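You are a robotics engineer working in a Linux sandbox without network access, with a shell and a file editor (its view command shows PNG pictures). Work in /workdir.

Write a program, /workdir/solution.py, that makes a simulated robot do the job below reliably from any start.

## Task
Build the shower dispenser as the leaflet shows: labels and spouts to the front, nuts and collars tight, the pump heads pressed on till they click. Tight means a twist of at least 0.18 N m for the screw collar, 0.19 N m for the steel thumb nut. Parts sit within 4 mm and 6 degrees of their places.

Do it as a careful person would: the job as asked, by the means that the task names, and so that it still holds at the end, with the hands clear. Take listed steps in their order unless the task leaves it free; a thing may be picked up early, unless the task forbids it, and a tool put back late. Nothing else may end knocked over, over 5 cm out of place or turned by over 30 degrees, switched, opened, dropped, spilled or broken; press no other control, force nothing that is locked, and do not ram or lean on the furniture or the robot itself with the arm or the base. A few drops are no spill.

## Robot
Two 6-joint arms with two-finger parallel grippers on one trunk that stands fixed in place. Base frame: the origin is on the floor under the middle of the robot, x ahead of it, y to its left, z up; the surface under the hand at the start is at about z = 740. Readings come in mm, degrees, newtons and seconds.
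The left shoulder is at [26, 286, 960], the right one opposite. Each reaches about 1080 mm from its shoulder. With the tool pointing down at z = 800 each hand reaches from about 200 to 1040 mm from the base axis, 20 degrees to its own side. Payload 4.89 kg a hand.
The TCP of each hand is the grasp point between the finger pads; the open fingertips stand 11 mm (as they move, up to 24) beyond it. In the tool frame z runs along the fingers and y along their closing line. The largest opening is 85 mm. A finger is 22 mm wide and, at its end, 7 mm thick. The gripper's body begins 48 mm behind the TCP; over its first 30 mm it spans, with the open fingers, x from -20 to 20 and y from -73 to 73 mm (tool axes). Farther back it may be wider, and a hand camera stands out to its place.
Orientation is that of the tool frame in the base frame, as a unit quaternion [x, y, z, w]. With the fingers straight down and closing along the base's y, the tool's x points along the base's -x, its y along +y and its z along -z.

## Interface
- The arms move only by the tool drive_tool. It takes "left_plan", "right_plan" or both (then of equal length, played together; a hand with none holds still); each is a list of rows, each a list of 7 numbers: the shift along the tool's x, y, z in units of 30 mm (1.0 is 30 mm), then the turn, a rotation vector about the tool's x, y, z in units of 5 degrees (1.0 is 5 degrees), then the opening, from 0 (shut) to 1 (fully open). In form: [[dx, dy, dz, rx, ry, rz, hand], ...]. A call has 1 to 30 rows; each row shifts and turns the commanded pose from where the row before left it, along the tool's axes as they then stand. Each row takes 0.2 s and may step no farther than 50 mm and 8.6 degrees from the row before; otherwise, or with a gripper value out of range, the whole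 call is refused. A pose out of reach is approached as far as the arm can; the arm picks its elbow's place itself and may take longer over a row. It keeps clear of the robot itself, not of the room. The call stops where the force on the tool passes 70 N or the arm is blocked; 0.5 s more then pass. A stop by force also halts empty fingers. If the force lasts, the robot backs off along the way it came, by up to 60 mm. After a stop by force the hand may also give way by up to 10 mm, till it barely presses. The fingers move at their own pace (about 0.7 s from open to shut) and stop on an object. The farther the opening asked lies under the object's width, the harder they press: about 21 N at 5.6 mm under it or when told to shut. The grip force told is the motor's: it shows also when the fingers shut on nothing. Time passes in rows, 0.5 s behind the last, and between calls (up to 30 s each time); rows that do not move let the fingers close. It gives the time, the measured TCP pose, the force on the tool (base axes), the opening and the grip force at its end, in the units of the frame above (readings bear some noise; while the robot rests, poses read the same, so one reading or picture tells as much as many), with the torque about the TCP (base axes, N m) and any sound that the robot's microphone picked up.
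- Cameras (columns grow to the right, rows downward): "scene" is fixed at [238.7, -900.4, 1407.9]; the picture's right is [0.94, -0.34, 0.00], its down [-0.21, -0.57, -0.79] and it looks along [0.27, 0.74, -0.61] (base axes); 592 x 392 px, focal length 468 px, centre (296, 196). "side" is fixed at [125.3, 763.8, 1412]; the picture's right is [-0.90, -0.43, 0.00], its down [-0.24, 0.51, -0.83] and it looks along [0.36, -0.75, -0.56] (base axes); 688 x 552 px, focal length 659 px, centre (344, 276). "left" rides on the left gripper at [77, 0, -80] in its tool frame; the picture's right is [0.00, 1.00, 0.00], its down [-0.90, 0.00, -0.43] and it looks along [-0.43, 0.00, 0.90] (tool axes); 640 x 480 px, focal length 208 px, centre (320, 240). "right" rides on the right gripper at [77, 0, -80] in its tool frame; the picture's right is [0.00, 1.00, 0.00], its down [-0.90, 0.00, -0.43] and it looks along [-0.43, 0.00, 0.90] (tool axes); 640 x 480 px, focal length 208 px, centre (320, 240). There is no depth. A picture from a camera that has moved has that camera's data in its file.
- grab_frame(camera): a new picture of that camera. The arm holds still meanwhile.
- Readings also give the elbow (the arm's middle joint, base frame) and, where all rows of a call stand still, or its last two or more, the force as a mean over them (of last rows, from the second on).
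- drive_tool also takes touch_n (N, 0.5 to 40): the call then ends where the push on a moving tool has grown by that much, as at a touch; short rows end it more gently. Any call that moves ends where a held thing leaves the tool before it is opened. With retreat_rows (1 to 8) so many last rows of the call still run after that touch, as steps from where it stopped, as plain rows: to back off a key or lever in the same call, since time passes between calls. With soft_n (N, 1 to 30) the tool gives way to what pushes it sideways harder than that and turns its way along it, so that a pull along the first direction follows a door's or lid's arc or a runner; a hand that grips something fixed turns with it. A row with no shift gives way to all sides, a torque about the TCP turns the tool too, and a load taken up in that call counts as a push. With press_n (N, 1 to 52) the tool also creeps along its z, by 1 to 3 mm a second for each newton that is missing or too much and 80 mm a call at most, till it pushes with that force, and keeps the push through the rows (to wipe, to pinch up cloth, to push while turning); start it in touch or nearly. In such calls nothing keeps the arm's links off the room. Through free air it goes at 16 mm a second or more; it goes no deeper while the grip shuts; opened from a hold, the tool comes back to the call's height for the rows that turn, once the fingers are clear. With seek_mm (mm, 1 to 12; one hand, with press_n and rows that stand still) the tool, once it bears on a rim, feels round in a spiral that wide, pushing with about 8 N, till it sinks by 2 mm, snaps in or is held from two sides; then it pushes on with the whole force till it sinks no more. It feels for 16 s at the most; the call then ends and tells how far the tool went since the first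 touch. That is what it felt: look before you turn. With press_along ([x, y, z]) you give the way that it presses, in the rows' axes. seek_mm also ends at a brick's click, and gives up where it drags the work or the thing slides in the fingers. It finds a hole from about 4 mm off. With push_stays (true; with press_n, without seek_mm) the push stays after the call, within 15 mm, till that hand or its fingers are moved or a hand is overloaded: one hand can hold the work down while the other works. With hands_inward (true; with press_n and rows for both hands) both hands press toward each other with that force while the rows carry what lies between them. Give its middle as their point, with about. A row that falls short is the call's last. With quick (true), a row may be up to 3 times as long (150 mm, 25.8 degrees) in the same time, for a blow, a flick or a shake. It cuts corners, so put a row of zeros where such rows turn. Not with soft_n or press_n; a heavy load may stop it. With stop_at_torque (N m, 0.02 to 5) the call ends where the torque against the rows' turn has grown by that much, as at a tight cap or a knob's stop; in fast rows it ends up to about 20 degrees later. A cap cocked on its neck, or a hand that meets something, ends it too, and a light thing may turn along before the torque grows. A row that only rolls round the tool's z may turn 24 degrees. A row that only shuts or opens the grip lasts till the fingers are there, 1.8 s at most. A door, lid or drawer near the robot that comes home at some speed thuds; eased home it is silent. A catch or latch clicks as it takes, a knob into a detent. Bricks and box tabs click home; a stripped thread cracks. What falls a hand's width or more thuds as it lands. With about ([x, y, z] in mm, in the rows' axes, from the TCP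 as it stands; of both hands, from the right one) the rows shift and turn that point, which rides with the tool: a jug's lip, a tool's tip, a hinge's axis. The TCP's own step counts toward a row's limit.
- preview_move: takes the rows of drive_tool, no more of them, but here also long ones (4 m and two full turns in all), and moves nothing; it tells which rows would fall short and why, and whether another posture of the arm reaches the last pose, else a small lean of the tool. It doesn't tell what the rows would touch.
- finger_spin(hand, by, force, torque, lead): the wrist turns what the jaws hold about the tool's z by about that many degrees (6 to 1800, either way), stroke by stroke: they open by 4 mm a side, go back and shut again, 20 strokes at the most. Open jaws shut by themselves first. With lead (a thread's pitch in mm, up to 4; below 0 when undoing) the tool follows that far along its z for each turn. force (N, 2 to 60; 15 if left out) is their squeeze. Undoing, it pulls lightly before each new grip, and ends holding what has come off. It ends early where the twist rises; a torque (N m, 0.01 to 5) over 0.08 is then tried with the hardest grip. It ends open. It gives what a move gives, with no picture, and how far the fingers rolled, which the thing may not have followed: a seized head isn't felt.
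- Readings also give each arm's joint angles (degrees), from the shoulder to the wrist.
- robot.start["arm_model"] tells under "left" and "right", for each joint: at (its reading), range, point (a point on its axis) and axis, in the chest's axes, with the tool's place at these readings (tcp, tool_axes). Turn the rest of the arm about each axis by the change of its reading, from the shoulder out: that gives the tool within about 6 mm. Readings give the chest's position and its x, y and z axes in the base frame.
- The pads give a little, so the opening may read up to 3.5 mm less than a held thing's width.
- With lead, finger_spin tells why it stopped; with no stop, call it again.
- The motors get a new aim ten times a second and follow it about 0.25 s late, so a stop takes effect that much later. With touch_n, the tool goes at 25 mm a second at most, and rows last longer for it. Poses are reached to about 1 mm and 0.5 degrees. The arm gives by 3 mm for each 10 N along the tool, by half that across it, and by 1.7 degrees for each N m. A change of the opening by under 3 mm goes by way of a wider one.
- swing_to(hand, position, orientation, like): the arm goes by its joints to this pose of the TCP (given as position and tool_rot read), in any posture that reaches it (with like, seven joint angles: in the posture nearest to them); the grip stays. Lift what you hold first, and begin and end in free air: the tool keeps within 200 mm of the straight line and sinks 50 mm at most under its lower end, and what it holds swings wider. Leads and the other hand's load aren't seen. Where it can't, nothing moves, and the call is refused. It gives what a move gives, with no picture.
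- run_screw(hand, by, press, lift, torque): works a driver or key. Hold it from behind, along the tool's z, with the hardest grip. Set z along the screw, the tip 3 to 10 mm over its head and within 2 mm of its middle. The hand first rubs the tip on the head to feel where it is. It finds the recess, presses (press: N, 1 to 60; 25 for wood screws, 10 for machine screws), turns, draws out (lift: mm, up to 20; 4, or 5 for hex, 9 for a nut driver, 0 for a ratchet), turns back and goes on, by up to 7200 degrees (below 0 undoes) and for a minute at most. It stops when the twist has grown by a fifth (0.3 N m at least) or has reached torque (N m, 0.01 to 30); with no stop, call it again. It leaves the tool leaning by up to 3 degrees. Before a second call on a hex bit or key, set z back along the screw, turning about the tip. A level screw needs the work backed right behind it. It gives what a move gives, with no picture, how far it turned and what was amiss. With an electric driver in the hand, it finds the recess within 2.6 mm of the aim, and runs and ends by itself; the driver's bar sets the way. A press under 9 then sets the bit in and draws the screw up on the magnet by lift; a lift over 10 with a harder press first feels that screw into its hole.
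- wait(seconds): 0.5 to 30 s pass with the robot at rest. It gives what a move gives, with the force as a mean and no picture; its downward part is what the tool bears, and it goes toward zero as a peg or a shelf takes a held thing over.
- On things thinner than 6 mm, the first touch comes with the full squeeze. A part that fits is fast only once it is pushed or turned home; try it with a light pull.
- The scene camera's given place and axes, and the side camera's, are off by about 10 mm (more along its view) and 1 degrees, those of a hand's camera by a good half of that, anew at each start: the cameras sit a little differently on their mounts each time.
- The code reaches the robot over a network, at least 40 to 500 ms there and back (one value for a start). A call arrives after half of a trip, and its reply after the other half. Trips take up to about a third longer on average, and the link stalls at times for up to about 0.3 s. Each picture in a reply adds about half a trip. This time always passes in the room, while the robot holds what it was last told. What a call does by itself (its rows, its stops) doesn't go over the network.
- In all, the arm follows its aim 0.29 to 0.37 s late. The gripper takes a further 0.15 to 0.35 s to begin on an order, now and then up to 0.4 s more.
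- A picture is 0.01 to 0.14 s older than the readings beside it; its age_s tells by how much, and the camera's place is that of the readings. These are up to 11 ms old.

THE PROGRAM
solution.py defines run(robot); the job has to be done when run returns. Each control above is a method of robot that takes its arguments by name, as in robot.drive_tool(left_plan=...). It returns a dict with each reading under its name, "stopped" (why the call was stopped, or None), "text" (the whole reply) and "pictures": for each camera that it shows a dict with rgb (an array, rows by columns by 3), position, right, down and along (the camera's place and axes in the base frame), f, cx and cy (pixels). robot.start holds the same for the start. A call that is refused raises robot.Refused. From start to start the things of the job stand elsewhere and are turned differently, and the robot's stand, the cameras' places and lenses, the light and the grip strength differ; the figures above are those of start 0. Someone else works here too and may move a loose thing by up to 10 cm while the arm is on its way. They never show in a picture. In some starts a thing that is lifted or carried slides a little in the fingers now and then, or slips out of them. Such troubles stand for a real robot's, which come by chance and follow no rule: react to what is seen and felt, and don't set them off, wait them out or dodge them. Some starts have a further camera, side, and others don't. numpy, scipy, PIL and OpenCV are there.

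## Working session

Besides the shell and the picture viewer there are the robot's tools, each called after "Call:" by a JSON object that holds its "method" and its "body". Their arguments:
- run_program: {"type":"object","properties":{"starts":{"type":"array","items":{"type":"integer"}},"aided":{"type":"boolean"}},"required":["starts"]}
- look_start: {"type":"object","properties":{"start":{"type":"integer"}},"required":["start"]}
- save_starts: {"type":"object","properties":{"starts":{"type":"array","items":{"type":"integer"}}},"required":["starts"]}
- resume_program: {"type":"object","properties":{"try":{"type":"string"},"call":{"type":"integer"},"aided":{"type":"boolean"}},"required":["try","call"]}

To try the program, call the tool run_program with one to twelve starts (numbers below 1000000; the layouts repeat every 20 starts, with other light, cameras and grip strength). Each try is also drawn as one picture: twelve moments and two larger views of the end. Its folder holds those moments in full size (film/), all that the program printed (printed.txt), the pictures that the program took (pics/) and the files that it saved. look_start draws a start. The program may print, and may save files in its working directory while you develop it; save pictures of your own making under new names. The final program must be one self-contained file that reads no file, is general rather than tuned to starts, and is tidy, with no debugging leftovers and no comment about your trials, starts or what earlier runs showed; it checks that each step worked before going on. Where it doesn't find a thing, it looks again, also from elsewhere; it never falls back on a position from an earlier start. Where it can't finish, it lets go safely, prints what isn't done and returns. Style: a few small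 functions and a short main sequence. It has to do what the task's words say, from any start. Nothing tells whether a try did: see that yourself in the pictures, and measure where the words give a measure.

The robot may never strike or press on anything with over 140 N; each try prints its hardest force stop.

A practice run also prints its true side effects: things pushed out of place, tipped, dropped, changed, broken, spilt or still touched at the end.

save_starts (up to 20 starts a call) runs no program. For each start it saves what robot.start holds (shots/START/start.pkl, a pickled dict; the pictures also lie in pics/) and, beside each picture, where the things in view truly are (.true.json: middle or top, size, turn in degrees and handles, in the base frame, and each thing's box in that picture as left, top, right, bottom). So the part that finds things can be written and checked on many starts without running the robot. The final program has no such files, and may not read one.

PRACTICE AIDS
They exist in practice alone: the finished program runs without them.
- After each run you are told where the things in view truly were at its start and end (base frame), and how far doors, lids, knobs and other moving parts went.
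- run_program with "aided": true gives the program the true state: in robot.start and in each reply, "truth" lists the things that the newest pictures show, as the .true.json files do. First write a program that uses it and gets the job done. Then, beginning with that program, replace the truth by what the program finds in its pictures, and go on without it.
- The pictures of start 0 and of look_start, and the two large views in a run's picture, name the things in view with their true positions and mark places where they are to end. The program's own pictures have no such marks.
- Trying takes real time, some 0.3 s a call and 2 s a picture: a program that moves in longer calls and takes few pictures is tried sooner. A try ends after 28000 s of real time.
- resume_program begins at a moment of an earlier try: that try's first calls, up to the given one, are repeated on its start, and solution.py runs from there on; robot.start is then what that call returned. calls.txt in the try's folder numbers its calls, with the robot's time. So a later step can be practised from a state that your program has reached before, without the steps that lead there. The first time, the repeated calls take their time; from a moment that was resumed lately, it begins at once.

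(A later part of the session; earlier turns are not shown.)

```bash
cd /workdir; cat > lg.sh <<'E'
#!/bin/bash
# lg.sh run from to
awk -v a=$2 -v b=$3 '{n=$2; gsub(/[#\]]/,"",n); if ($1 !~ /^\[/ || (n+0>=a && n+0<=b)) print}' runs/$1/log.txt | sed -e 's/stopped in row/row/; s/(left hand)//; s/(right hand)//' | cut -c1-${4:-250}
E
chmod +x lg.sh; grep -n "====\|PRINT\|cpu" runs/022_start11/log.txt | cut -c1-150; ./lg.sh 022_start11 225 330 330| grep -v "spot \(bottle\|head\|collar\)"
```

```text
4:[87 #47] install ==== bottle orange (719.5,423.8,740.0 y-122.8 t0.0) -> (781.6,-19.9,748.0 y83.9 t0.0)
23:[190 #93] install ==== bottle cream (884.3,355.5,740.0 y-132.1 t0.0) -> (789.7,57.8,748.0 y83.8 t0.0)
40:[242 #126] install ==== bottle green (767.7,304.7,740.0 y-79.0 t0.0) -> (798.3,135.1,748.0 y83.8 t0.0)
60:[297 #164] install ==== bar grey (613.9,0.1,752.0 y-90.0 t0.0) -> (789.8,57.7,833.0 y83.8 t0.0)
74:[343 #197] install ==== nut grey (666.5,286.7,740.0 y-81.7 t0.0) -> (775.8,-79.8,841.0 y83.8 t0.0)
93:[602 #263] install ==== nut grey (793.1,380.1,740.0 y-89.0 t0.0) -> (805.4,193.2,841.0 y83.8 t0.0)
111:[815 #299] install ==== pump grey (748.8,-300.0,748.0 y-89.0 t0.0) -> (797.9,134.0,769.0 y83.8 t0.0)
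142:[924 #373] install ==== pump grey (749.0,-239.9,748.0 y-87.8 t0.0) -> (789.8,56.1,769.0 y83.8 t0.0)
160:[978 #409] install ==== pump grey (749.0,-360.3,748.0 y-82.7 t0.0) -> (781.8,-19.3,769.0 y83.8 t0.0)
175:[1024 #442] install ==== collar grey (559.3,-282.4,740.0 y-93.8 t0.0) -> (791.2,57.4,848.0 y83.8 t0.0)
181:[1046 #454] PRINT the fingers have missed the collar; trying again
202:[1187 #510] install ==== collar grey (663.5,-307.7,740.0 y-79.0 t0.0) -> (781.3,-19.7,848.0 y83.8 t0.0)
218:[1304 #553] install ==== collar grey (672.6,-112.3,740.0 y-80.3 t0.0) -> (796.5,135.1,848.0 y83.8 t0.0)
235:[1448 #603] install ==== head grey (579.2,220.2,740.0 y-116.2 t0.0) -> (790.8,57.7,881.0 y83.8 t0.0)
248:[1495 #637] install ==== head grey (705.3,342.6,740.0 y-101.7 t0.0) -> (781.1,-19.5,881.0 y83.8 t0.0)
288:[1616 #704] install ==== head grey (687.0,151.9,740.0 y177.8 t0.0) -> (796.6,142.7,881.0 y83.8 t0.0)
304:[1669 #744] PRINT The dispenser is built.
305:[1675 #747] cpu 144.269703612
[379 #226] regard nut slid 0.0 sc 0 q 0.72 w 24.8 in hand [-1.0, 0.0, -0.0] lean x-0.4 y-0.3 turn 75.1 (775.6,-78.3,862.0 y-96.3 t0.4) err[0.6, -0.4, -0.0] Tyaw -107.0 Ttilt 0
[382 #227]     l  {'touch_n': 5} [775.0, -78.3, 874.0] F [-0.7, -0.2, 1.0] w 24.8 row 6 : TOUCH
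[382 #227] offer nut rests 6.9 off 0.6
[454 #231]     l finger_spin {'hand': 'left', 'by': 1800, 'force': 15, 'torque': 0.3, 'lead': 1} [775.3, -78.5, 869.3] F [0.2, 0.1, 0.3] w 37.5 fingers rolled: 1060.0 | strokes: 7
[520 #232]     l finger_spin {'hand': 'left', 'by': 1800, 'force': 15, 'torque': 0.3, 'lead': 1} [775.6, -78.3, 866.4] F [0.1, 0.0, -0.3] w 37.5 fingers rolled: 900.0 | strokes: 6
[558 #233]     l finger_spin {'hand': 'left', 'by': 1800, 'force': 15, 'torque': 0.3, 'lead': 1} [774.8, -78.2, 865.5] F [-0.2, 0.6, 0.3] w 37.2 fingers rolled: 237.0 | strokes: 4 | stopped: the twist at the wrist rose to the torque asked for
[561 #235] confirm 
[562 #237] spot nut r6 True sc 0.56 q 0.67 (775.4,-79.4,841.0 y83.6 t0.0) err[-0.6, -0.4, -0.0] Tyaw -139.0 Ttilt 0
[602 #263] take_stock bar(790.5,57.0,833.0 y83.8 t0.0) rest(613.9,0.1,740.0 y-90.0 t0.0) leaflet(939.8,31.5,740.0 y-102.9 t0.0) rack(747.7,-299.6,740.0 y-89.7 t0.0) bracket(790.5,57.0,740.0 y83.8 t0.0) bottle(782.5,-19.7,748.0 y82.5 t0.0) bottle(790.3,57.3,748.0 y82.9 t0.0) bottle(798.3,135.2,748.0 y85.1 t0.0) pump(748.8,-240.0,
[602 #263] install ==== nut grey (793.1,380.1,740.0 y-89.0 t0.0) -> (805.4,193.2,841.0 y83.8 t0.0)
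[609 #266] spot nut r12 True sc 0.57 q 0.98 (793.5,380.2,740.0 y-86.9 t0.0) err[-0.5, 0.2, 0.0] Tyaw -113.0 Ttilt 0
[609 #266] grasp left 90
[611 #268] spot nut r12 True sc 0.76 q 0.67 (793.2,380.4,740.0 y-86.1 t0.0) err[-0.8, 0.4, 0.0] Tyaw -113.0 Ttilt 0
[616 #272]     l  {'touch_n': 8} [793.2, 379.1, 766.7] F [-0.4, -0.6, -0.4] w 44.2 
[627 #281] regard nut slid 0.0 sc 0 q 0.80 w 23.2 in hand [-0.9, -0.2, -1.0] lean x-0.1 y-0.2 turn 90.1 (820.9,191.9,918.7 y-96.5 t0.6) err[-0.0, -0.1, -0.3] Tyaw -119.0 Ttilt 1
[627 #281] spot bar r6 True sc 0.4 q 0.77 (790.1,55.8,833.0 y83.8 t0.0) err[0.1, -1.2, -0.0] Tyaw -96.0 Ttilt 0
[631 #285] regard nut slid 0.0 sc 0 q 0.77 w 23.2 in hand [-0.9, -0.2, -1.0] lean x-0.1 y-0.2 turn 90.1 (804.9,192.5,862.1 y-96.2 t0.1) err[-0.2, 0.5, 0.1] Tyaw -118.0 Ttilt 1
[633 #286]     l  {'touch_n': 5} [803.8, 191.7, 882.2] F [0.3, 0.2, 0.3] w 23.2 row 4 : TOUCH
[639 #287]     l  {'press_n': 6, 'seek_mm': 3} [804.1, 193.9, 871.9] F [0.4, 0.8, 0.7] w 22.6 the left tool went since the first touch: [-0.4, 2.5, -10.3] | row 3 : it sank and bears again, or is held from two sides; the commanded pose is now the measured one
[640 #288]     l  {'touch_n': 5} [804.1, 193.9, 871.9] F [-1.1, -0.8, 2.0] w 22.6 row 2 : TOUCH
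[640 #288] offer nut rests 5.8 off 1.7
[711 #293]     l finger_spin {'hand': 'left', 'by': 1800, 'force': 15, 'torque': 0.3, 'lead': 1} [805.0, 194.1, 871.0] F [0.2, 0.5, -0.4] w 35.6 fingers rolled: 1050.0 | strokes: 7
[775 #294]     l finger_spin {'hand': 'left', 'by': 1800, 'force': 15, 'torque': 0.3, 'lead': 1} [805.0, 193.9, 867.8] F [0.0, 0.2, 0.2] w 35.6 fingers rolled: 900.0 | strokes: 6
[811 #295]     l finger_spin {'hand': 'left', 'by': 1800, 'force': 15, 'torque': 0.3, 'lead': 1} [804.5, 193.9, 868.2] F [0.0, -1.5, -0.6] w 35.6 fingers rolled: 237.0 | strokes: 4 | stopped: the twist at the wrist rose to the torque asked for
[814 #297] confirm 
[815 #299] spot nut r6 True sc 0.56 q 0.63 (804.0,194.8,841.0 y84.5 t0.0) err[-1.0, 0.8, -0.0] Tyaw -149.0 Ttilt 0
[815 #299] install ==== pump grey (748.8,-300.0,748.0 y-89.0 t0.0) -> (797.9,134.0,769.0 y83.8 t0.0)
[826 #304] spot pump r12 True sc 0.73 q 0.94 (749.0,-300.0,748.0 y-88.6 t0.0) err[-0.0, 0.0, -0.3] Tyaw -90.0 Ttilt 0
[826 #304] spot pump r12 True sc 0.7 q 0.9 (749.0,-239.9,748.0 y-87.8 t0.0) err[-0.0, 0.1, -0.3] Tyaw -90.0 Ttilt 0
[826 #304] spot pump r12 True sc 0.69 q 0.82 (749.0,-360.2,748.0 y-84.5 t0.0) err[-0.0, -0.2, -0.3] Tyaw -90.0 Ttilt 0
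[826 #304] relay 
[826 #304] grasp right 90
[830 #306] spot pump r12 True sc 0.74 q 0.81 (748.9,-300.0,748.0 y-86.3 t0.0) err[-0.1, 0.0, -0.3] Tyaw -90.0 Ttilt 0
[834 #308]     r  {'touch_n': 8} [749.0, -298.9, 869.2] F [0.7, 0.3, 0.9] w 33.8 
[850 #322] regard pump slid 0.0 sc 0 q 0.83 w 11.9 in hand [0.7, -0.1, -0.2] lean x0.2 y-0.3 turn 90.4 (795.6,-13.8,921.5 y-66.8 t0.0) err[-0.5, 0.5, 0.2] Tyaw -71.0 Ttilt 1
[856 #328] regard pump slid 0.0 sc 0 q 0.86 w 11.9 in hand [0.7, -0.1, -0.1] lean x0.2 y-0.3 turn 90.4 (782.0,-19.0,865.3 y-66.9 t0.0) err[-0.2, -0.1, -0.0] Tyaw -71.0 Ttilt 0
[861 #329]     r  {'touch_n': 5} [781.8, -19.9, 931.6] F [-0.9, 0.6, -0.2] w 11.9 
```

View /workdir/runs/022_start11/film.png

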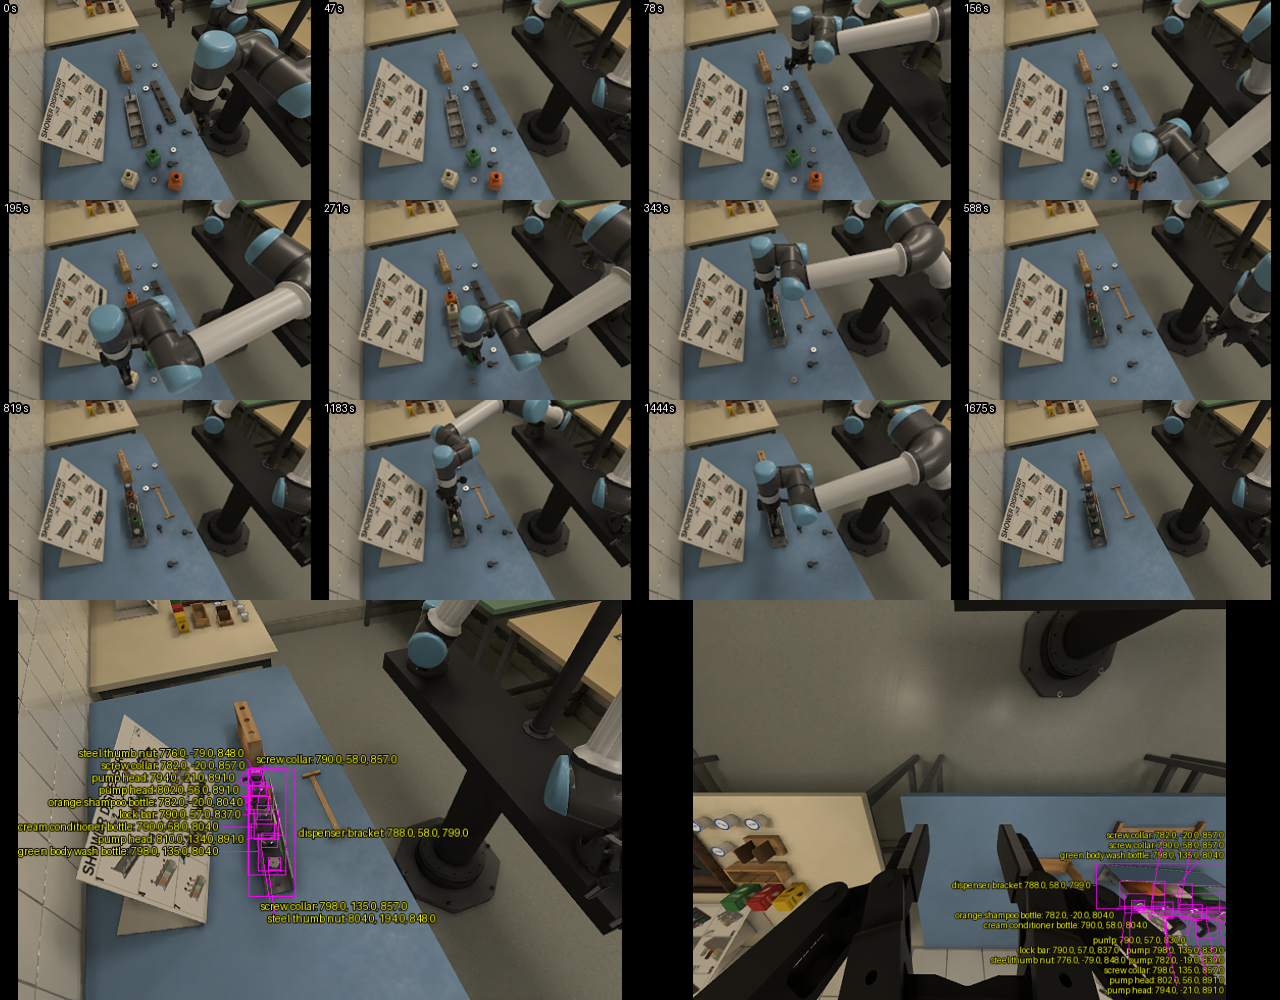

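```bash
cd /workdir; ./lg.sh 022_start11 454 510 260| grep -v "spot \(bottle\|head\)"; echo; ./lg.sh 022_start11 603 750 260 | grep -v "spot \(bottle\|collar\)"
```

```text
[1046 #454] PRINT the fingers have missed the collar; trying again
[1046 #454] recover 
[1053 #458] spot collar r12 False sc 0.0 q None (559.0,-281.6,740.0 y-92.6 t0.0) err[-18.0, 83.4, 0.0] Tyaw 153.0 Ttilt 0
[1053 #458] spot collar r120 True sc 0.59 q 0.85 (577.1,-364.6,740.0 y-103.4 t0.0) err[0.1, 0.4, 0.0] Tyaw 153.0 Ttilt 0
[1064 #464] spot collar r12 True sc 0.45 q 0.94 (577.1,-364.7,740.0 y-103.4 t0.0) err[0.1, 0.3, 0.0] Tyaw 153.0 Ttilt 0
[1064 #464] spot collar r12 True sc 0.49 q 0.96 (663.5,-307.7,740.0 y-79.0 t0.0) err[-0.5, 0.3, 0.0] Tyaw -51.0 Ttilt 0
[1064 #464] grasp right 90
[1067 #466] spot collar r12 True sc 0.57 q 0.89 (577.2,-364.7,740.0 y-112.8 t0.0) err[0.2, 0.3, 0.0] Tyaw 153.0 Ttilt 0
[1070 #468]     r  {'touch_n': 8} [577.1, -364.4, 766.4] F [-0.1, 0.8, 0.4] w 51.5 
[1081 #476] regard collar slid 0.0 sc 0 q 0.63 w 32.9 in hand [-0.4, -0.1, 0.9] lean x0.3 y0.0 turn 90.0 (799.6,54.9,949.5 y-81.4 t0.0) err[0.5, -0.1, -0.5] Tyaw -176.0 Ttilt 0
[1081 #476] spot pump r6 True sc 0.68 q 0.76 (790.8,57.7,769.0 y83.6 t0.0) err[-0.2, 0.7, -0.3] Tyaw -73.0 Ttilt 0
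[1090 #485] regard collar slid 0.0 sc 0 q 0.66 w 32.9 in hand [-0.4, -0.1, 1.0] lean x0.3 y0.0 turn 90.0 (790.9,57.2,895.9 y-81.3 t0.0) err[-0.1, 0.2, -1.1] Tyaw -176.0 Ttilt 0
[1093 #486]     r  {'touch_n': 5} [790.1, 56.3, 894.3] F [-0.2, 0.0, 0.3] w 32.9 
[1100 #494] regard collar slid 0.0 sc 0 q 0.61 w 32.9 in hand [-0.4, -0.1, 1.1] lean x0.3 y0.0 turn 90.0 (791.3,58.1,868.2 y-81.3 t0.4) err[0.3, 0.1, -0.8] Tyaw -176.0 Ttilt 0
[1102 #495]     r  {'touch_n': 5} [790.8, 58.2, 887.4] F [-0.2, 0.1, 0.6] w 32.9 row 4 : TOUCH
[1107 #496]     r  {'press_n': 6, 'seek_mm': 3} [788.8, 57.6, 880.3] F [1.2, -0.1, 1.1] w 32.9 the right tool went since the first touch: [-1.7, -0.4, -7.0] | row 3 : it sank and bears again, or is held from two sides; the commanded pose is now the measured on
[1108 #497]     r  {'touch_n': 5} [789.0, 57.7, 880.3] F [0.2, 0.2, 1.6] w 32.9 row 2 : TOUCH
[1108 #497] offer collar rests 5.3 off 1.3
[1182 #506]     r finger_spin {'hand': 'right', 'by': 1800, 'force': 15, 'torque': 0.3, 'lead': 3} [790.8, 57.7, 873.9] F [-0.4, 0.0, -0.7] w 49.0 fingers rolled: 755.0 | strokes: 7 | stopped: the twist at the wrist rose to the torque asked for
[1186 #508] confirm 
[1187 #510] spot collar r6 True sc 0.4 q 0.67 (790.5,57.6,848.0 y84.0 t0.0) err[0.5, -0.4, -0.0] Tyaw 176.0 Ttilt 0
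[1187 #510] install ==== collar grey (663.5,-307.7,740.0 y-79.0 t0.0) -> (781.3,-19.7,848.0 y83.8 t0.0)

[1448 #603] install ==== head grey (579.2,220.2,740.0 y-116.2 t0.0) -> (790.8,57.7,881.0 y83.8 t0.0)
[1451 #606] spot head r12 True sc 0.71 q 0.95 (580.1,221.5,740.0 y-117.0 t0.0) err[-0.4, -0.2, -0.4] Tyaw -118.0 Ttilt 0
[1451 #606] grasp left 240
[1456 #608] spot head r12 True sc 0.71 q 0.76 (579.7,221.3,740.0 y-117.9 t0.0) err[-0.6, -0.2, -0.4] Tyaw -118.0 Ttilt 0
[1460 #610]     l  {'touch_n': 8} [580.5, 220.9, 768.3] F [-0.2, 0.3, -0.5] w 44.4 
[1477 #622] regard head slid 0.2 sc 0 q 0.79 w 24.4 in hand [0.8, -0.2, 0.4] lean x-0.3 y0.3 turn -120.1 (802.3,49.1,950.5 y83.9 t0.0) err[-0.0, -0.2, 0.1] Tyaw 83.0 Ttilt 0
[1477 #622] spot pump r6 True sc 0.34 q 0.93 (790.2,57.4,769.0 y83.7 t0.0) err[0.2, 0.4, -0.3] Tyaw -65.0 Ttilt 0
[1486 #631] regard head slid 0.3 sc 0 q 0.76 w 24.4 in hand [0.8, -0.2, 0.4] lean x-0.3 y0.3 turn -120.6 (790.0,58.2,895.7 y84.5 t0.6) err[-0.4, -0.0, -0.6] Tyaw 83.0 Ttilt 0
[1489 #632]     l  {'touch_n': 5} [791.3, 56.8, 912.8] F [1.0, 0.4, -1.5] w 24.4 row 5 : TOUCH
[1489 #632] offer head rests 4.8 off 0.5
[1490 #633]     l  {'touch_n': 19} [791.7, 56.3, 908.0] F [-1.4, 0.8, 10.4] w 24.4 heard: snap
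[1494 #635] confirm 
[1495 #637] spot head r6 True sc 0.7 q 0.88 (790.0,57.3,881.0 y83.0 t0.0) err[-0.3, -0.1, -0.4] Tyaw 83.0 Ttilt 1
[1495 #637] install ==== head grey (705.3,342.6,740.0 y-101.7 t0.0) -> (781.1,-19.5,881.0 y83.8 t0.0)
[1499 #640] spot head r12 True sc 0.72 q 0.94 (705.8,343.1,740.0 y-100.1 t0.0) err[0.3, 0.2, -0.4] Tyaw -100.0 Ttilt 0
[1499 #640] spot head r12 True sc 0.58 q 0.85 (687.0,151.9,740.0 y177.8 t0.0) err[-0.6, -0.4, -0.4] Tyaw 178.0 Ttilt 0
[1499 #640] grasp left 240
[1504 #642] spot head r12 True sc 0.76 q 0.78 (705.8,343.2,740.0 y-100.3 t0.0) err[0.3, 0.3, -0.4] Tyaw -100.0 Ttilt 0
[1508 #644]     l  {'touch_n': 8} [705.6, 343.3, 768.8] F [0.0, -0.2, 0.4] w 44.3 
[1524 #656] regard head slid 0.2 sc 0 q 0.74 w 24.2 in hand [-0.4, 0.0, 0.5] lean x0.0 y0.0 turn -120.2 (793.7,-28.9,950.2 y83.8 t0.8) err[0.3, -0.1, -1.2] Tyaw 84.0 Ttilt 0
[1524 #656] spot pump r6 False sc 0.38 q 0.48 (781.1,-19.5,769.0 y85.5 t0.0) err[-0.9, -0.5, -0.3] Tyaw -62.0 Ttilt 0
[1527 #658] spot bar r12 True sc 0.32 q 0.83 (789.1,51.8,833.0 y83.9 t0.0) err[-0.9, -5.2, -0.0] Tyaw -96.0 Ttilt 0
[1530 #660] regard head slid 0.1 sc 0 q 0.76 w 24.2 in hand [-0.4, 0.0, 0.5] lean x0.0 y0.0 turn -120.3 (807.7,-43.7,949.7 y84.0 t0.6) err[0.4, 0.0, -0.7] Tyaw 84.0 Ttilt 0
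[1530 #660] spot pump r6 False sc 0.3 q 0.45 (780.3,-23.5,769.0 y85.7 t0.0) err[-1.7, -4.5, -0.3] Tyaw -62.0 Ttilt 0
[1533 #662] spot bar r12 True sc 0.36 q 0.93 (789.8,56.4,833.0 y83.9 t0.0) err[-0.2, -0.6, -0.0] Tyaw -96.0 Ttilt 0
[1535 #664] regard head slid 0.0 sc 0 q 0.79 w 24.2 in hand [-0.4, 0.0, 0.5] lean x0.0 y0.0 turn -120.4 (806.2,-41.2,946.9 y84.3 t0.4) err[-0.2, -0.3, -1.4] Tyaw 84.0 Ttilt 0
[1535 #664] spot pump r6 True sc 0.33 q 0.59 (786.5,-23.2,769.0 y82.9 t0.0) err[4.5, -4.2, -0.3] Tyaw -62.0 Ttilt 0
[1541 #670] regard head slid 0.2 sc 0 q 0.74 w 24.2 in hand [-0.4, 0.0, 0.5] lean x0.0 y0.0 turn -120.7 (786.8,-23.6,895.7 y84.2 t0.7) err[0.5, -0.8, -0.7] Tyaw 84.0 Ttilt 0
[1544 #671]     l  {'touch_n': 5} [787.2, -22.6, 917.3] F [-0.6, 0.4, 1.4] w 24.2 row 4 : TOUCH
[1561 #672]     l  {'press_n': 6, 'seek_mm': 3} [788.0, -24.7, 917.3] F [0.9, 0.6, 5.9] w 24.2 the left tool went since the first touch: [0.7, -1.8, 0.0]
[1562 #673]     l  {'touch_n': 5} [788.1, -25.2, 917.1] F [0.4, 0.5, 1.9] w 24.2 row 3 : TOUCH
[1562 #673] offer head rests 9.0 off 2.8
[1565 #676] regard head slid 0.1 sc 0 q 0.56 w 24.2 in hand [-0.4, 0.0, 0.2] lean x0.0 y0.0 turn -120.6 (799.5,-32.4,949.9 y84.3 t0.4) err[0.2, 0.4, -0.5] Tyaw 84.0 Ttilt 2
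[1565 #676] spot pump r6 False sc 0.41 q 0.47 (786.5,-23.2,769.0 y82.9 t0.0) err[4.5, -4.2, -0.3] Tyaw -65.0 Ttilt 0
[1568 #678] spot bar r12 True sc 0.34 q 0.91 (789.8,56.9,833.0 y84.0 t0.0) err[-0.2, -0.1, -0.0] Tyaw -96.0 Ttilt 0
[1570 #680] regard head slid 0.0 sc 0 q 0.56 w 24.2 in hand [-0.4, 0.0, 0.2] lean x0.0 y0.0 turn -120.6 (809.3,-39.7,950.0 y84.8 t0.5) err[-0.1, 0.2, -0.3] Tyaw 84.0 Ttilt 2
[1570 #680] spot pump r6 True sc 0.36 q 0.52 (786.5,-23.3,769.0 y83.2 t0.0) err[4.5, -4.3, -0.3] Tyaw -65.0 Ttilt 0
[1574 #684] regard head slid 0.3 sc 0 q 0.59 w 24.2 in hand [-0.4, 0.0, 0.2] lean x0.0 y0.0 turn -121.0 (786.6,-22.9,895.2 y84.5 t0.9) err[0.3, -0.1, -0.2] Tyaw 83.0 Ttilt 2
[1577 #685]     l  {'touch_n': 5} [786.4, -23.4, 917.1] F [0.2, -0.4, 0.0] w 24.2 row 5 : TOUCH
[1594 #686]     l  {'press_n': 6, 'seek_mm': 3} [789.0, -23.1, 917.0] F [-2.1, -0.2, 7.4] w 24.2 the left tool went since the first touch: [2.6, 0.8, 0.1]
[1595 #687]     l  {'touch_n': 5} [788.6, -23.3, 917.0] F [-0.6, -0.8, 1.4] w 24.2 row 3 : TOUCH
[1595 #687] offer head rests 9.3 off 2.5
[1598 #690] regard head slid 1.1 sc 0 q 0.69 w 24.2 in hand [-0.4, 0.0, 1.6] lean x0.0 y0.0 turn -119.3 (798.6,-31.8,949.3 y83.5 t0.1) err[0.2, -0.1, -2.2] Tyaw 84.0 Ttilt 3
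[1598 #690] spot pump r6 False sc 0.38 q 0.5 (786.5,-23.3,769.0 y83.2 t0.0) err[4.5, -4.3, -0.3] Tyaw -65.0 Ttilt 0
[1601 #692] spot bar r12 True sc 0.32 q 0.84 (790.4,63.5,833.0 y83.8 t0.0) err[0.4, 6.5, -0.0] Tyaw -96.0 Ttilt 0
[1603 #694] regard head slid 0.9 sc 0 q 0.44 w 24.2 in hand [-0.4, 0.0, 0.1] lean x0.0 y0.0 turn -120.8 (810.0,-37.6,950.2 y85.0 t0.0) err[0.7, 0.3, -0.2] Tyaw 84.0 Ttilt 3
[1603 #694] spot pump r6 True sc 0.29 q 0.74 (782.0,-18.9,769.0 y82.9 t0.0) err[0.0, 0.1, -0.3] Tyaw -65.0 Ttilt 0
[1607 #698] regard head slid 0.5 sc 0 q 0.65 w 24.2 in hand [-0.4, 0.0, 1.8] lean x0.0 y0.0 turn -119.9 (782.2,-18.9,892.9 y82.8 t0.6) err[0.8, -0.3, -1.4] Tyaw 83.0 Ttilt 3
[1610 #699]     l  {'touch_n': 5} [781.3, -19.5, 912.1] F [0.1, 1.1, -1.1] w 24.2 row 4 : TOUCH
[1610 #699] offer head rests 2.8 off 0.9
[1611 #700]     l  {'touch_n': 19} [782.2, -19.3, 907.6] F [-0.6, 0.5, 9.4] w 24.2 heard: snap
[1614 #702] confirm 
[1616 #704] spot head r6 True sc 0.7 q 0.81 (782.2,-18.8,881.0 y82.2 t0.0) err[-0.2, 0.6, -0.4] Tyaw 83.0 Ttilt 3
[1616 #704] install ==== head grey (687.0,151.9,740.0 y177.8 t0.0) -> (796.6,142.7,881.0 y83.8 t0.0)
[1619 #707] spot head r12 True sc 0.62 q 0.88 (687.5,152.1,740.0 y178.8 t0.0) err[-0.2, -0.2, -0.4] Tyaw 178.0 Ttilt 0
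[1619 #707] grasp left 300
[1624 #709] spot head r12 True sc 0.77 q 0.7 (687.1,151.6,740.0 y178.6 t0.0) err[-0.6, -0.7, -0.4] Tyaw 178.0 Ttilt 0
[1628 #711]     l  {'touch_n': 8} [687.0, 151.1, 768.0] F [-0.6, 0.7, 0.3] w 44.7 
[1644 #725] regard head slid 0.5 sc 0 q 0.88 w 24.6 in hand [0.1, 0.1, -0.3] lean x0.1 y-0.0 turn -59.0 (810.7,149.2,950.4 y83.1 t0.9) err[-0.7, -0.2, 0.1] Tyaw 83.0 Ttilt 0
[1644 #725] spot pump r6 False sc 0.37 q 0.47 (796.6,142.7,769.0 y85.4 t0.0) err[-0.4, 7.7, -0.3] Tyaw -70.0 Ttilt 0
[1647 #727] spot bar r12 True sc 0.3 q 0.89 (789.3,56.5,833.0 y84.0 t0.0) err[-0.7, -0.5, -0.0] Tyaw -96.0 Ttilt 0
[1650 #729] regard head slid 0.0 sc 0 q 0.91 w 24.6 in hand [0.1, 0.1, -0.3] lean x0.1 y-0.0 turn -59.0 (828.1,149.1,950.4 y82.9 t0.6) err[-0.3, -0.4, 0.2] Tyaw 83.0 Ttilt 0
[1650 #729] spot pump r6 True sc 0.33 q 0.83 (797.2,135.2,769.0 y85.8 t0.0) err[0.2, 0.2, -0.3] Tyaw -70.0 Ttilt 0
[1659 #738] regard head slid 0.0 sc 0 q 0.88 w 24.6 in hand [0.1, 0.1, -0.3] lean x0.1 y-0.0 turn -59.0 (797.1,134.5,895.1 y84.4 t0.4) err[-0.2, 0.4, -0.3] Tyaw 85.0 Ttilt 0
[1662 #739]     l  {'touch_n': 5} [797.6, 134.4, 912.5] F [0.4, 0.0, -1.2] w 24.6 row 5 : TOUCH
[1662 #739] offer head rests 5.3 off 0.6
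[1663 #740]     l  {'touch_n': 19} [798.4, 134.8, 907.3] F [-3.3, -0.2, 11.9] w 24.6 heard: snap
[1667 #742] confirm 
[1669 #744] spot head r6 True sc 0.76 q 0.88 (798.0,135.0,881.0 y84.3 t0.0) err[-0.3, -0.2, -0.4] Tyaw 84.0 Ttilt 0
[1669 #744] PRINT The dispenser is built.
[1675 #747] cpu 144.269703612
```

```bash
cd /workdir; ./lg.sh 022_start1 555 620 260 | grep -v "spot \(bottle\|collar\)"; echo; ./lg.sh 022_start6 545 630 260| grep -v "spot \(bottle\|collar\)"
```

```text
[1467 #566] regard head slid 0.1 sc 0 q 0.62 w 24.4 in hand [0.4, -0.1, -0.2] lean x-0.0 y-0.2 turn 120.0 (633.5,-38.1,950.5 y104.6 t0.4) err[-0.2, -0.1, 0.2] Tyaw 105.0 Ttilt 0
[1467 #566] spot pump r6 True sc 0.28 q 0.67 (647.2,-24.4,769.0 y105.8 t0.0) err[4.2, 4.6, -0.3] Tyaw -60.0 Ttilt 0
[1474 #571] regard head slid 0.1 sc 0 q 0.60 w 24.4 in hand [0.4, -0.1, -0.2] lean x-0.0 y-0.2 turn 120.1 (647.1,-23.9,895.1 y103.9 t0.4) err[-0.6, -0.1, -0.3] Tyaw 105.0 Ttilt 0
[1476 #572]     l  {'touch_n': 5} [647.4, -24.7, 917.3] F [-0.2, 0.4, 1.4] w 24.4 row 3 : TOUCH
[1494 #573]     l  {'press_n': 6, 'seek_mm': 3} [648.0, -26.6, 917.3] F [0.4, 1.3, 6.0] w 24.4 the left tool went since the first touch: [0.5, -1.9, 0.2]
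[1495 #574]     l  {'touch_n': 5} [648.3, -27.0, 917.3] F [-0.4, 0.6, 1.3] w 24.4 row 3 : TOUCH
[1495 #574] offer head rests 9.9 off 2.5
[1498 #577] regard head slid 0.2 sc 0 q 0.64 w 24.4 in hand [0.4, -0.1, -0.2] lean x-0.1 y-0.2 turn 119.8 (637.2,-33.3,950.6 y104.4 t0.5) err[-0.4, 0.6, -0.8] Tyaw 105.0 Ttilt 0
[1498 #577] spot pump r6 True sc 0.31 q 0.67 (647.7,-24.8,769.0 y105.1 t0.0) err[4.7, 4.2, -0.3] Tyaw -62.0 Ttilt 0
[1510 #586] regard head slid 5.5 sc 0 q 0.71 w 24.4 in hand [0.4, -0.0, -0.2] lean x-0.0 y-0.2 turn 128.7 (646.9,-24.4,895.8 y95.6 t0.4) err[0.6, -1.3, -0.6] Tyaw 105.0 Ttilt 0
[1519 #594] regard head slid 0.1 sc 0 q 0.62 w 24.4 in hand [0.4, -0.0, -0.2] lean x-0.0 y-0.2 turn 128.6 (647.6,-25.3,895.5 y104.3 t0.0) err[1.0, -1.5, 0.1] Tyaw 114.0 Ttilt 0
[1522 #595]     l  {'touch_n': 5} [646.7, -24.9, 917.2] F [0.5, 0.2, 1.1] w 24.4 row 3 : TOUCH
[1539 #596]     l  {'press_n': 6, 'seek_mm': 3} [647.9, -27.4, 917.2] F [0.1, 2.4, 6.2] w 24.4 the left tool went since the first touch: [0.8, -2.4, 0.1]
[1541 #597]     l  {'touch_n': 5} [647.3, -28.9, 917.3] F [0.4, -0.6, -0.1] w 24.4 row 3 : TOUCH
[1541 #597] offer head rests 9.9 off 3.8
[1544 #600] regard head slid 0.2 sc 0 q 0.62 w 24.4 in hand [0.4, -0.0, -0.2] lean x-0.0 y-0.2 turn 128.2 (637.0,-35.8,950.8 y96.5 t0.5) err[0.7, -1.5, -0.6] Tyaw 105.0 Ttilt 0
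[1544 #600] spot pump r6 True sc 0.31 q 0.67 (647.9,-25.0,769.0 y105.1 t0.0) err[4.9, 4.0, -0.3] Tyaw -62.0 Ttilt 0
[1549 #604] regard head slid 0.7 sc 0 q 0.64 w 24.4 in hand [0.4, -0.0, -0.2] lean x-0.0 y-0.2 turn 129.3 (647.9,-25.0,894.5 y103.0 t0.5) err[0.4, -1.4, 0.1] Tyaw 113.0 Ttilt 0
[1552 #607] regard head slid 7.4 sc 0 q 0.57 w 24.4 in hand [0.4, 0.1, -0.3] lean x0.0 y-0.2 turn 141.1 (648.3,-25.0,895.5 y92.4 t0.0) err[1.0, -4.5, -0.8] Tyaw 114.0 Ttilt 0
[1556 #610] regard head slid 1.1 sc 0 q 0.64 w 24.4 in hand [0.4, 0.0, -0.3] lean x0.0 y-0.2 turn 139.4 (648.1,-25.0,895.5 y106.2 t0.7) err[2.4, -3.8, 0.1] Tyaw 126.0 Ttilt 0
[1558 #612] regard head slid 0.5 sc 0 q 0.58 w 24.4 in hand [0.4, 0.0, -0.4] lean x0.0 y-0.2 turn 138.6 (648.1,-24.9,894.6 y105.2 t0.0) err[1.4, -3.8, 0.2] Tyaw 125.0 Ttilt 0
[1561 #613]     l  {'touch_n': 5} [648.0, -25.4, 917.3] F [0.8, 0.5, 2.3] w 24.4 row 4 : TOUCH
[1578 #614]     l  {'press_n': 6, 'seek_mm': 3} [648.6, -28.2, 917.4] F [0.5, 0.9, 4.0] w 24.4 the left tool went since the first touch: [0.5, -2.7, 0.2]
[1580 #615]     l  {'touch_n': 5} [648.8, -28.2, 917.4] F [-0.3, 1.3, 1.1] w 24.4 row 3 : TOUCH
[1580 #615] offer head rests 10.3 off 3.1
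[1581 #616] PRINT the head does not go into its place; trying again
[1581 #616] recover 
[1581 #616] PRINT Not finished: recover while holding
[1589 #620] cpu 126.712121784

[1526 #551] regard collar slid 0.0 sc 0 q 0.76 w 33.0 in hand [-0.2, -0.0, -0.4] lean x0.2 y0.2 turn 89.7 (719.9,3.8,895.1 y-3.1 t0.0) err[-0.1, -0.3, 0.1] Tyaw 149.0 Ttilt 0
[1529 #552]     r  {'touch_n': 5} [720.4, 4.3, 894.4] F [0.1, 0.3, -0.3] w 33.0 
[1539 #560] regard collar slid 0.0 sc 0 q 0.78 w 33.0 in hand [-0.2, -0.0, -0.6] lean x0.2 y0.2 turn 89.7 (720.0,3.5,868.0 y-3.5 t0.0) err[0.1, 0.6, -0.0] Tyaw 149.0 Ttilt 0
[1543 #561]     r  {'touch_n': 5} [719.3, 2.8, 879.8] F [0.0, 0.5, 1.5] w 33.0 row 6 : TOUCH
[1543 #561] offer collar rests 6.5 off 1.2
[1603 #566]     r finger_spin {'hand': 'right', 'by': 1800, 'force': 15, 'torque': 0.3, 'lead': 3} [720.2, 3.8, 875.7] F [0.4, 0.4, 0.0] w 49.4 fingers rolled: 694.0 | strokes: 6 | stopped: the twist at the wrist rose to the torque asked for
[1606 #568] confirm 
[1613 #572] install ==== head grey (666.8,267.8,740.0 y-83.4 t0.0) -> (725.4,79.6,881.0 y86.4 t0.0)
[1627 #577] spot head r12 True sc 0.66 q 0.93 (667.4,267.4,740.0 y-84.1 t0.0) err[0.7, 0.2, -0.4] Tyaw -84.0 Ttilt 0
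[1627 #577] spot head r12 True sc 0.61 q 0.8 (540.9,124.7,740.0 y-60.3 t0.0) err[-0.3, -0.1, -0.4] Tyaw -60.0 Ttilt 0
[1627 #577] spot head r12 True sc 0.59 q 0.8 (567.5,200.6,740.0 y125.1 t0.0) err[-0.9, -0.6, -0.4] Tyaw 124.0 Ttilt 0
[1627 #577] grasp left 120
[1630 #579] spot head r12 True sc 0.73 q 0.87 (667.3,267.5,740.0 y-84.0 t0.0) err[0.6, 0.3, -0.4] Tyaw -84.0 Ttilt 0
[1640 #584]     l  {'touch_n': 8} [666.7, 266.6, 766.0] F [-0.4, 0.2, -0.2] w 44.5 
[1659 #594] regard head slid 0.3 sc 0 q 0.61 w 24.4 in hand [-0.6, -0.3, -0.8] lean x-0.2 y-0.1 turn 121.1 (711.2,72.9,951.9 y85.0 t0.5) err[-0.1, -0.1, 0.6] Tyaw 86.0 Ttilt 0
[1659 #594] spot pump r6 True sc 0.3 q 0.53 (730.1,83.9,769.0 y94.5 t0.0) err[5.1, 1.9, -0.3] Tyaw -49.0 Ttilt 0
[1672 #603] regard head slid 0.3 sc 0 q 0.56 w 24.4 in hand [-0.6, -0.4, -0.8] lean x-0.2 y-0.1 turn 121.5 (729.6,85.2,895.2 y85.6 t0.7) err[-0.7, 0.3, -0.2] Tyaw 87.0 Ttilt 0
[1675 #604]     l  {'touch_n': 5} [730.9, 84.7, 916.9] F [0.2, 0.5, 1.6] w 24.4 row 4 : TOUCH
[1693 #605]     l  {'press_n': 6, 'seek_mm': 3} [731.2, 81.8, 917.0] F [0.6, 1.9, 5.9] w 24.4 the left tool went since the first touch: [0.6, -3.2, 0.2]
[1695 #606]     l  {'touch_n': 5} [731.3, 81.9, 917.1] F [-0.6, 0.4, 2.1] w 24.4 row 3 : TOUCH
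[1695 #606] offer head rests 10.3 off 2.1
[1698 #609] regard head slid 0.4 sc 0 q 0.61 w 24.4 in hand [-0.6, -0.3, -0.8] lean x-0.2 y-0.1 turn 120.9 (716.0,76.6,950.2 y85.7 t0.6) err[-0.3, 0.7, -0.2] Tyaw 86.0 Ttilt 1
[1698 #609] spot pump r6 True sc 0.24 q 0.55 (729.4,82.7,769.0 y96.0 t0.0) err[4.4, 1.7, -0.3] Tyaw -51.0 Ttilt 0
[1707 #615] regard head slid 0.3 sc 0 q 0.61 w 24.4 in hand [-0.6, -0.4, -1.0] lean x-0.2 y-0.1 turn 121.3 (728.6,82.6,894.8 y86.1 t0.4) err[-0.7, -0.3, 0.4] Tyaw 87.0 Ttilt 1
[1710 #616]     l  {'touch_n': 5} [729.8, 82.4, 917.1] F [0.2, -1.3, 1.6] w 24.4 row 3 : TOUCH
[1726 #617]     l  {'press_n': 6, 'seek_mm': 3} [727.4, 81.2, 911.5] F [-1.0, 0.5, 1.0] w 24.4 the left tool went since the first touch: [-2.1, -0.6, -5.5] | row 3 : it sank and bears again, or is held from two sides; the commanded pose is now the measured one
[1728 #618]     l  {'touch_n': 5} [727.5, 81.3, 911.5] F [-1.2, 0.0, 0.4] w 24.4 row 2 : TOUCH
[1728 #618] offer head rests 4.9 off 3.0
[1730 #619]     l  {'touch_n': 19} [727.8, 81.1, 907.1] F [-3.9, 0.6, 16.5] w 24.4 heard: snap
[1734 #621] confirm 
[1739 #623] spot head r6 True sc 0.72 q 0.8 (725.5,81.0,881.0 y87.5 t0.0) err[0.2, 0.5, -0.4] Tyaw 87.0 Ttilt 0
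[1741 #625] spot head r6 True sc 0.73 q 0.77 (725.5,80.6,881.0 y87.3 t0.0) err[0.2, 0.1, -0.4] Tyaw 87.0 Ttilt 0
[1741 #625] PRINT the head is not seen in its place; trying again
[1741 #625] PRINT Not finished: the head is not seen in its place
[1749 #628] cpu 128.786800801
```

```bash
cd /workdir; ./lg.sh 022_start0 40 150 200 | grep -v "spot \(nut\|head\|collar\)\|take_stock" | head -70; grep -h "print_on" runs/022*/log.txt | awk '{print $NF}' | sort -g | cut -c1-5 | tr '\n' ' '; grep -h "offer\|seek_mm" runs/022*/log.txt | sed 's/.*first touch:/   seek/; s/.*offer//' | cut -c1-40 | tr '\n' ';'
```

```text
[82 #46] calibrate left [2.63, 0.8, 0.45, 0.02, 0.29, 0.23] (464.1,-100.1,752.0 y-90.0 t0.0)
[82 #46] install ==== bottle orange (486.5,412.3,740.0 y-116.0 t0.0) -> (585.2,1.6,748.0 y-99.7 t0.0)
[119 #49] spot bottle r12 True sc 0.6 q 0.59 (486.9,412.0,740.0 y-115.3 t0.0) err[-0.1, 0.0, 0.2] Tyaw -27.0 Ttilt 0
[122 #51] spot bottle r12 True sc 0.59 q 0.72 (486.8,412.3,740.0 y-117.9 t0.0) err[-0.2, 0.3, 0.2] Tyaw -27.0 Ttilt 0
[122 #51] print_on 0 0.0016243137933421193
[126 #53] spot bottle r12 True sc 0.35 q 0.77 (486.4,411.8,740.0 y-118.0 t0.0) err[-0.6, -0.2, 0.2] Tyaw -27.0 Ttilt 0
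[126 #53] print_on 270 0.0010311985242969482
[132 #55] spot bottle r12 True sc 0.62 q 0.78 (486.8,412.6,740.0 y-115.7 t0.0) err[-0.2, 0.6, 0.2] Tyaw -27.0 Ttilt 0
[132 #55] print_on 90 0.161575846854944
[132 #55] grasp left 0
[135 #57] spot bottle r12 True sc 0.6 q 0.71 (486.3,412.2,740.0 y-27.7 t0.0) err[-0.7, 0.2, 0.2] Tyaw -27.0 Ttilt 0
[141 #59]     l  {'touch_n': 8} [486.2, 412.6, 826.1] F [0.2, -0.6, -0.6] w 72.4 
[157 #72] spot bracket r12 True sc 0.67 q 0.86 (571.9,-75.3,740.0 y-99.9 t0.0) err[-0.1, 0.4, -0.2] Tyaw -100.0 Ttilt 0
[163 #76] regard bottle slid 0.2 sc 0 q 0.59 w 50.5 in hand [-0.6, -0.3, -0.4] lean x0.0 y-0.1 turn 1.3 (581.5,-0.3,797.5 y-101.4 t0.0) err[-0.8, -0.5, -0.2] Tyaw -99.0 Ttilt 0
[169 #82] regard bottle slid 0.0 sc 0 q 0.60 w 50.5 in hand [-0.6, -0.3, -0.5] lean x0.0 y-0.1 turn 1.3 (585.6,1.9,771.7 y-99.8 t0.0) err[-0.7, -0.3, -0.0] Tyaw -98.0 Ttilt 0
[171 #83]     l  {'touch_n': 5} [585.8, 1.6, 848.3] F [0.0, -1.3, -0.7] w 50.5 row 4 : TOUCH
[189 #84]     l  {'press_n': 6, 'seek_mm': 3} [584.7, 2.4, 832.1] F [0.7, 0.0, 6.2] w 50.1 the left tool went since the first touch: [-1.1, 0.7, -0.1]
[190 #85]     l  {'touch_n': 5} [584.9, 2.2, 831.9] F [-1.0, -0.9, 8.4] w 50.1 
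[190 #85] offer bottle rests -0.3 off 0.7
[194 #87] confirm 
[197 #89] spot bottle r6 True sc 0.58 q 0.67 (585.1,1.6,748.0 y-102.5 t0.0) err[0.1, -0.4, 0.2] Tyaw -99.0 Ttilt 0
[197 #89] install ==== bottle cream (714.5,253.2,740.0 y-53.2 t0.0) -> (571.9,-75.3,748.0 y-99.9 t0.0)
[201 #92] spot bottle r12 True sc 0.73 q 0.72 (714.4,253.0,740.0 y-54.3 t0.0) err[-0.6, 0.0, 0.2] Tyaw 126.0 Ttilt 0
[203 #94] spot bottle r12 True sc 0.69 q 0.67 (714.9,253.6,740.0 y-55.3 t0.0) err[-0.1, 0.6, 0.2] Tyaw 126.0 Ttilt 0
[203 #94] print_on 0 0.0013338780034942404
[207 #96] spot bottle r12 True sc 0.61 q 0.72 (714.0,253.4,740.0 y-55.6 t0.0) err[-1.0, 0.4, 0.2] Tyaw 126.0 Ttilt 0
[207 #96] print_on 90 0.0037920627489439053
[213 #98] spot bottle r12 True sc 0.55 q 0.59 (714.2,252.7,740.0 y-54.1 t0.0) err[-0.8, -0.3, 0.2] Tyaw 126.0 Ttilt 0
[213 #98] print_on 270 0.003560772524644219
[216 #100] spot bottle r12 True sc 0.6 q 0.68 (714.0,252.8,740.0 y-55.2 t0.0) err[-1.0, -0.2, 0.2] Tyaw 126.0 Ttilt 0
[216 #100] print_on 180 0.05990342194526379
[216 #100] grasp left 0
[225 #103] spot bottle r12 True sc 0.62 q 0.68 (714.2,253.4,740.0 y125.5 t0.0) err[-0.8, 0.4, 0.2] Tyaw 126.0 Ttilt 0
[232 #106]     l  {'touch_n': 8} [714.3, 253.2, 822.4] F [-0.4, 0.2, 0.5] w 72.2 
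[244 #115] spot bracket r12 True sc 0.42 q 0.85 (572.1,-75.0,740.0 y-99.8 t0.0) err[0.1, 0.6, -0.2] Tyaw -100.0 Ttilt 0
[250 #119] regard bottle slid 0.7 sc 0 q 0.52 w 49.9 in hand [-1.0, -0.2, 1.0] lean x0.0 y0.1 turn 1.9 (571.5,-75.3,796.6 y-101.6 t0.0) err[-0.5, -0.6, -0.2] Tyaw -100.0 Ttilt 0
[258 #128] regard bottle slid 1.9 sc 0 q 0.63 w 49.9 in hand [0.0, -0.1, 0.1] lean x0.5 y0.1 turn 0.0 (572.4,-74.9,773.0 y-97.7 t0.5) err[0.2, 0.5, 0.2] Tyaw -98.0 Ttilt 0
[259 #130] regard bottle slid 0.0 sc 0 q 0.63 w 49.9 in hand [0.0, -0.1, 0.1] lean x0.5 y0.1 turn 0.0 (571.7,-75.6,772.8 y-99.9 t0.5) err[-0.1, -0.5, 1.1] Tyaw -100.0 Ttilt 0
[262 #131]     l  {'touch_n': 5} [571.9, -74.4, 833.6] F [0.3, 0.9, 1.0] w 49.9 row 7 : TOUCH
[262 #131] offer bottle rests 0.9 off 0.7
[265 #133] confirm 
[268 #135] spot bottle r6 True sc 0.73 q 0.65 (571.8,-74.5,748.0 y-102.4 t0.0) err[-0.2, 0.5, 0.2] Tyaw -100.0 Ttilt 0
[268 #135] install ==== bottle green (836.7,76.7,740.0 y-82.6 t0.0) -> (558.8,-151.9,748.0 y-99.8 t0.0)
[273 #139] spot bottle r12 True sc 0.59 q 0.57 (837.0,77.0,740.0 y-81.8 t0.0) err[0.0, 0.0, 0.2] Tyaw 8.0 Ttilt 0
[276 #141] spot bottle r12 True sc 0.55 q 0.68 (837.4,76.7,740.0 y-81.7 t0.0) err[0.4, -0.3, 0.2] Tyaw 8.0 Ttilt 0
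[276 #141] print_on 0 0.00030671153872598574
[280 #143] spot bottle r12 True sc 0.54 q 0.71 (836.8,76.5,740.0 y-83.1 t0.0) err[-0.2, -0.5, 0.2] Tyaw 8.0 Ttilt 0
[280 #143] print_on 270 0.0008358834974964947
[280 #143] PRINT the label is not to be seen; trying again
[280 #143] recover 
[280 #143] Traceback (most recent call last):
  File "solution.py", line 1044, in install
    arm = bring(bench, part, place)
  File "solution.py", line 955, in bring
    bench.face_label(arm, part)
    ~~~~~~~~~~~~~~~~^^^^^^^^^^^
  File "solution.py", line 735, in face_label
    raise Trouble('the label is not to be seen')
<run_path>.Trouble: the label is not to be seen

During handling of the above exception, another exception occurred:

Traceback (most recent call last):
  File "solution.py", line 1179, in run
    try: _run(_Robot(robot))
         ~~~~^^^^^^^^^^^^^^^
  File "solution.py", line 1103, in run
    build(bench)
    ~~~~~^^^^^^^
  File "solution.py", line 1088, in build
3.548 0.000 0.000 0.000 0.000 0.000 0.000 0.000 0.000 0.001 0.001 0.001 0.001 0.001 0.001 0.001 0.001 0.001 0.003 0.003 0.045 0.053 0.059 0.059 0.073 0.095 0.136 0.161 0.166 0.170 0.171 0.174 0.198 0.210 0.215 0.243    seek [-1.1, 0.7, -0.1]; bottle rests -0.3 off 0.7; bottle rests 0.9 off 0.7; bottle rests -0.1 off 0.4; bottle rests 0.0 off 0.4; bottle rests -0.1 off 1.0; bar rests 0.3 off 1.2; nut rests 6.6 off 1.7; nut rests 6.1 off 1.2; pump rests 0.4 off 1.1; pump rests -1.6 off 1.1; pump rests 0.1 off 1.7;   seek [-2.1, 0.4, -6.9] | stopped in r; collar rests 5.5 off 1.9; collar rests 5.6 off 0.5;   seek [-1.1, -0.7, 0.0] | stopped in r; collar rests 5.5 off 1.3;   seek [0.5, -1.9, 0.2]; head rests 9.9 off 2.5;   seek [0.8, -2.4, 0.1]; head rests 9.9 off 3.8;   seek [0.5, -2.7, 0.2]; head rests 10.3 off 3.1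; bottle rests 0.3 off 0.5; bottle rests -0.2 off 0.6; bottle rests 0.6 off 0.4; bar rests 0.5 off 0.9; nut rests 6.9 off 0.6;   seek [-0.4, 2.5, -10.3] | stopped in ; nut rests 5.8 off 1.7; pump rests 0.5 off 1.4; pump rests 0.1 off 1.6; pump rests 0.6 off 0.8; pump rests -0.8 off 0.2;   seek [-1.7, -0.4, -7.0] | stopped in ; collar rests 5.3 off 1.3; collar rests 5.9 off 0.7;   seek [-2.4, 1.0, 0.4]; collar rests 5.9 off 2.1; head rests 4.8 off 0.5;   seek [0.7, -1.8, 0.0]; head rests 9.0 off 2.8;   seek [2.6, 0.8, 0.1]; head rests 9.3 off 2.5; head rests 2.8 off 0.9; head rests 5.3 off 0.6; bottle rests -0.0 off 1.2; bottle rests 2.0 off 0.4; bottle rests -0.1 off 0.6; bottle rests 0.2 off 0.3; bottle rests 0.3 off 0.2; bottle rests 1.4 off 1.1;   seek [-0.5, -0.9, -0.2]; bottle rests -0.3 off 1.0; bar rests 0.7 off 0.2; nut rests 6.0 off 0.5; nut rests 5.6 off 0.8; pump rests 0.8 off 1.8; pump rests 0.6 off 1.2; pump rests 0.2 off 2.0;   seek [-1.3, -1.3, -6.6] | stopped in ; collar rests 5.9 off 0.6;   seek [-0.3, -2.5, -6.8] | stopped in ; collar rests 5.9 off 1.6; collar rests 6.5 off 1.2;   seek [0.6, -3.2, 0.2]; head rests 10.3 off 2.1;   seek [-2.1, -0.6, -5.5] | stopped in ; head rests 4.9 off 3.0;
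```

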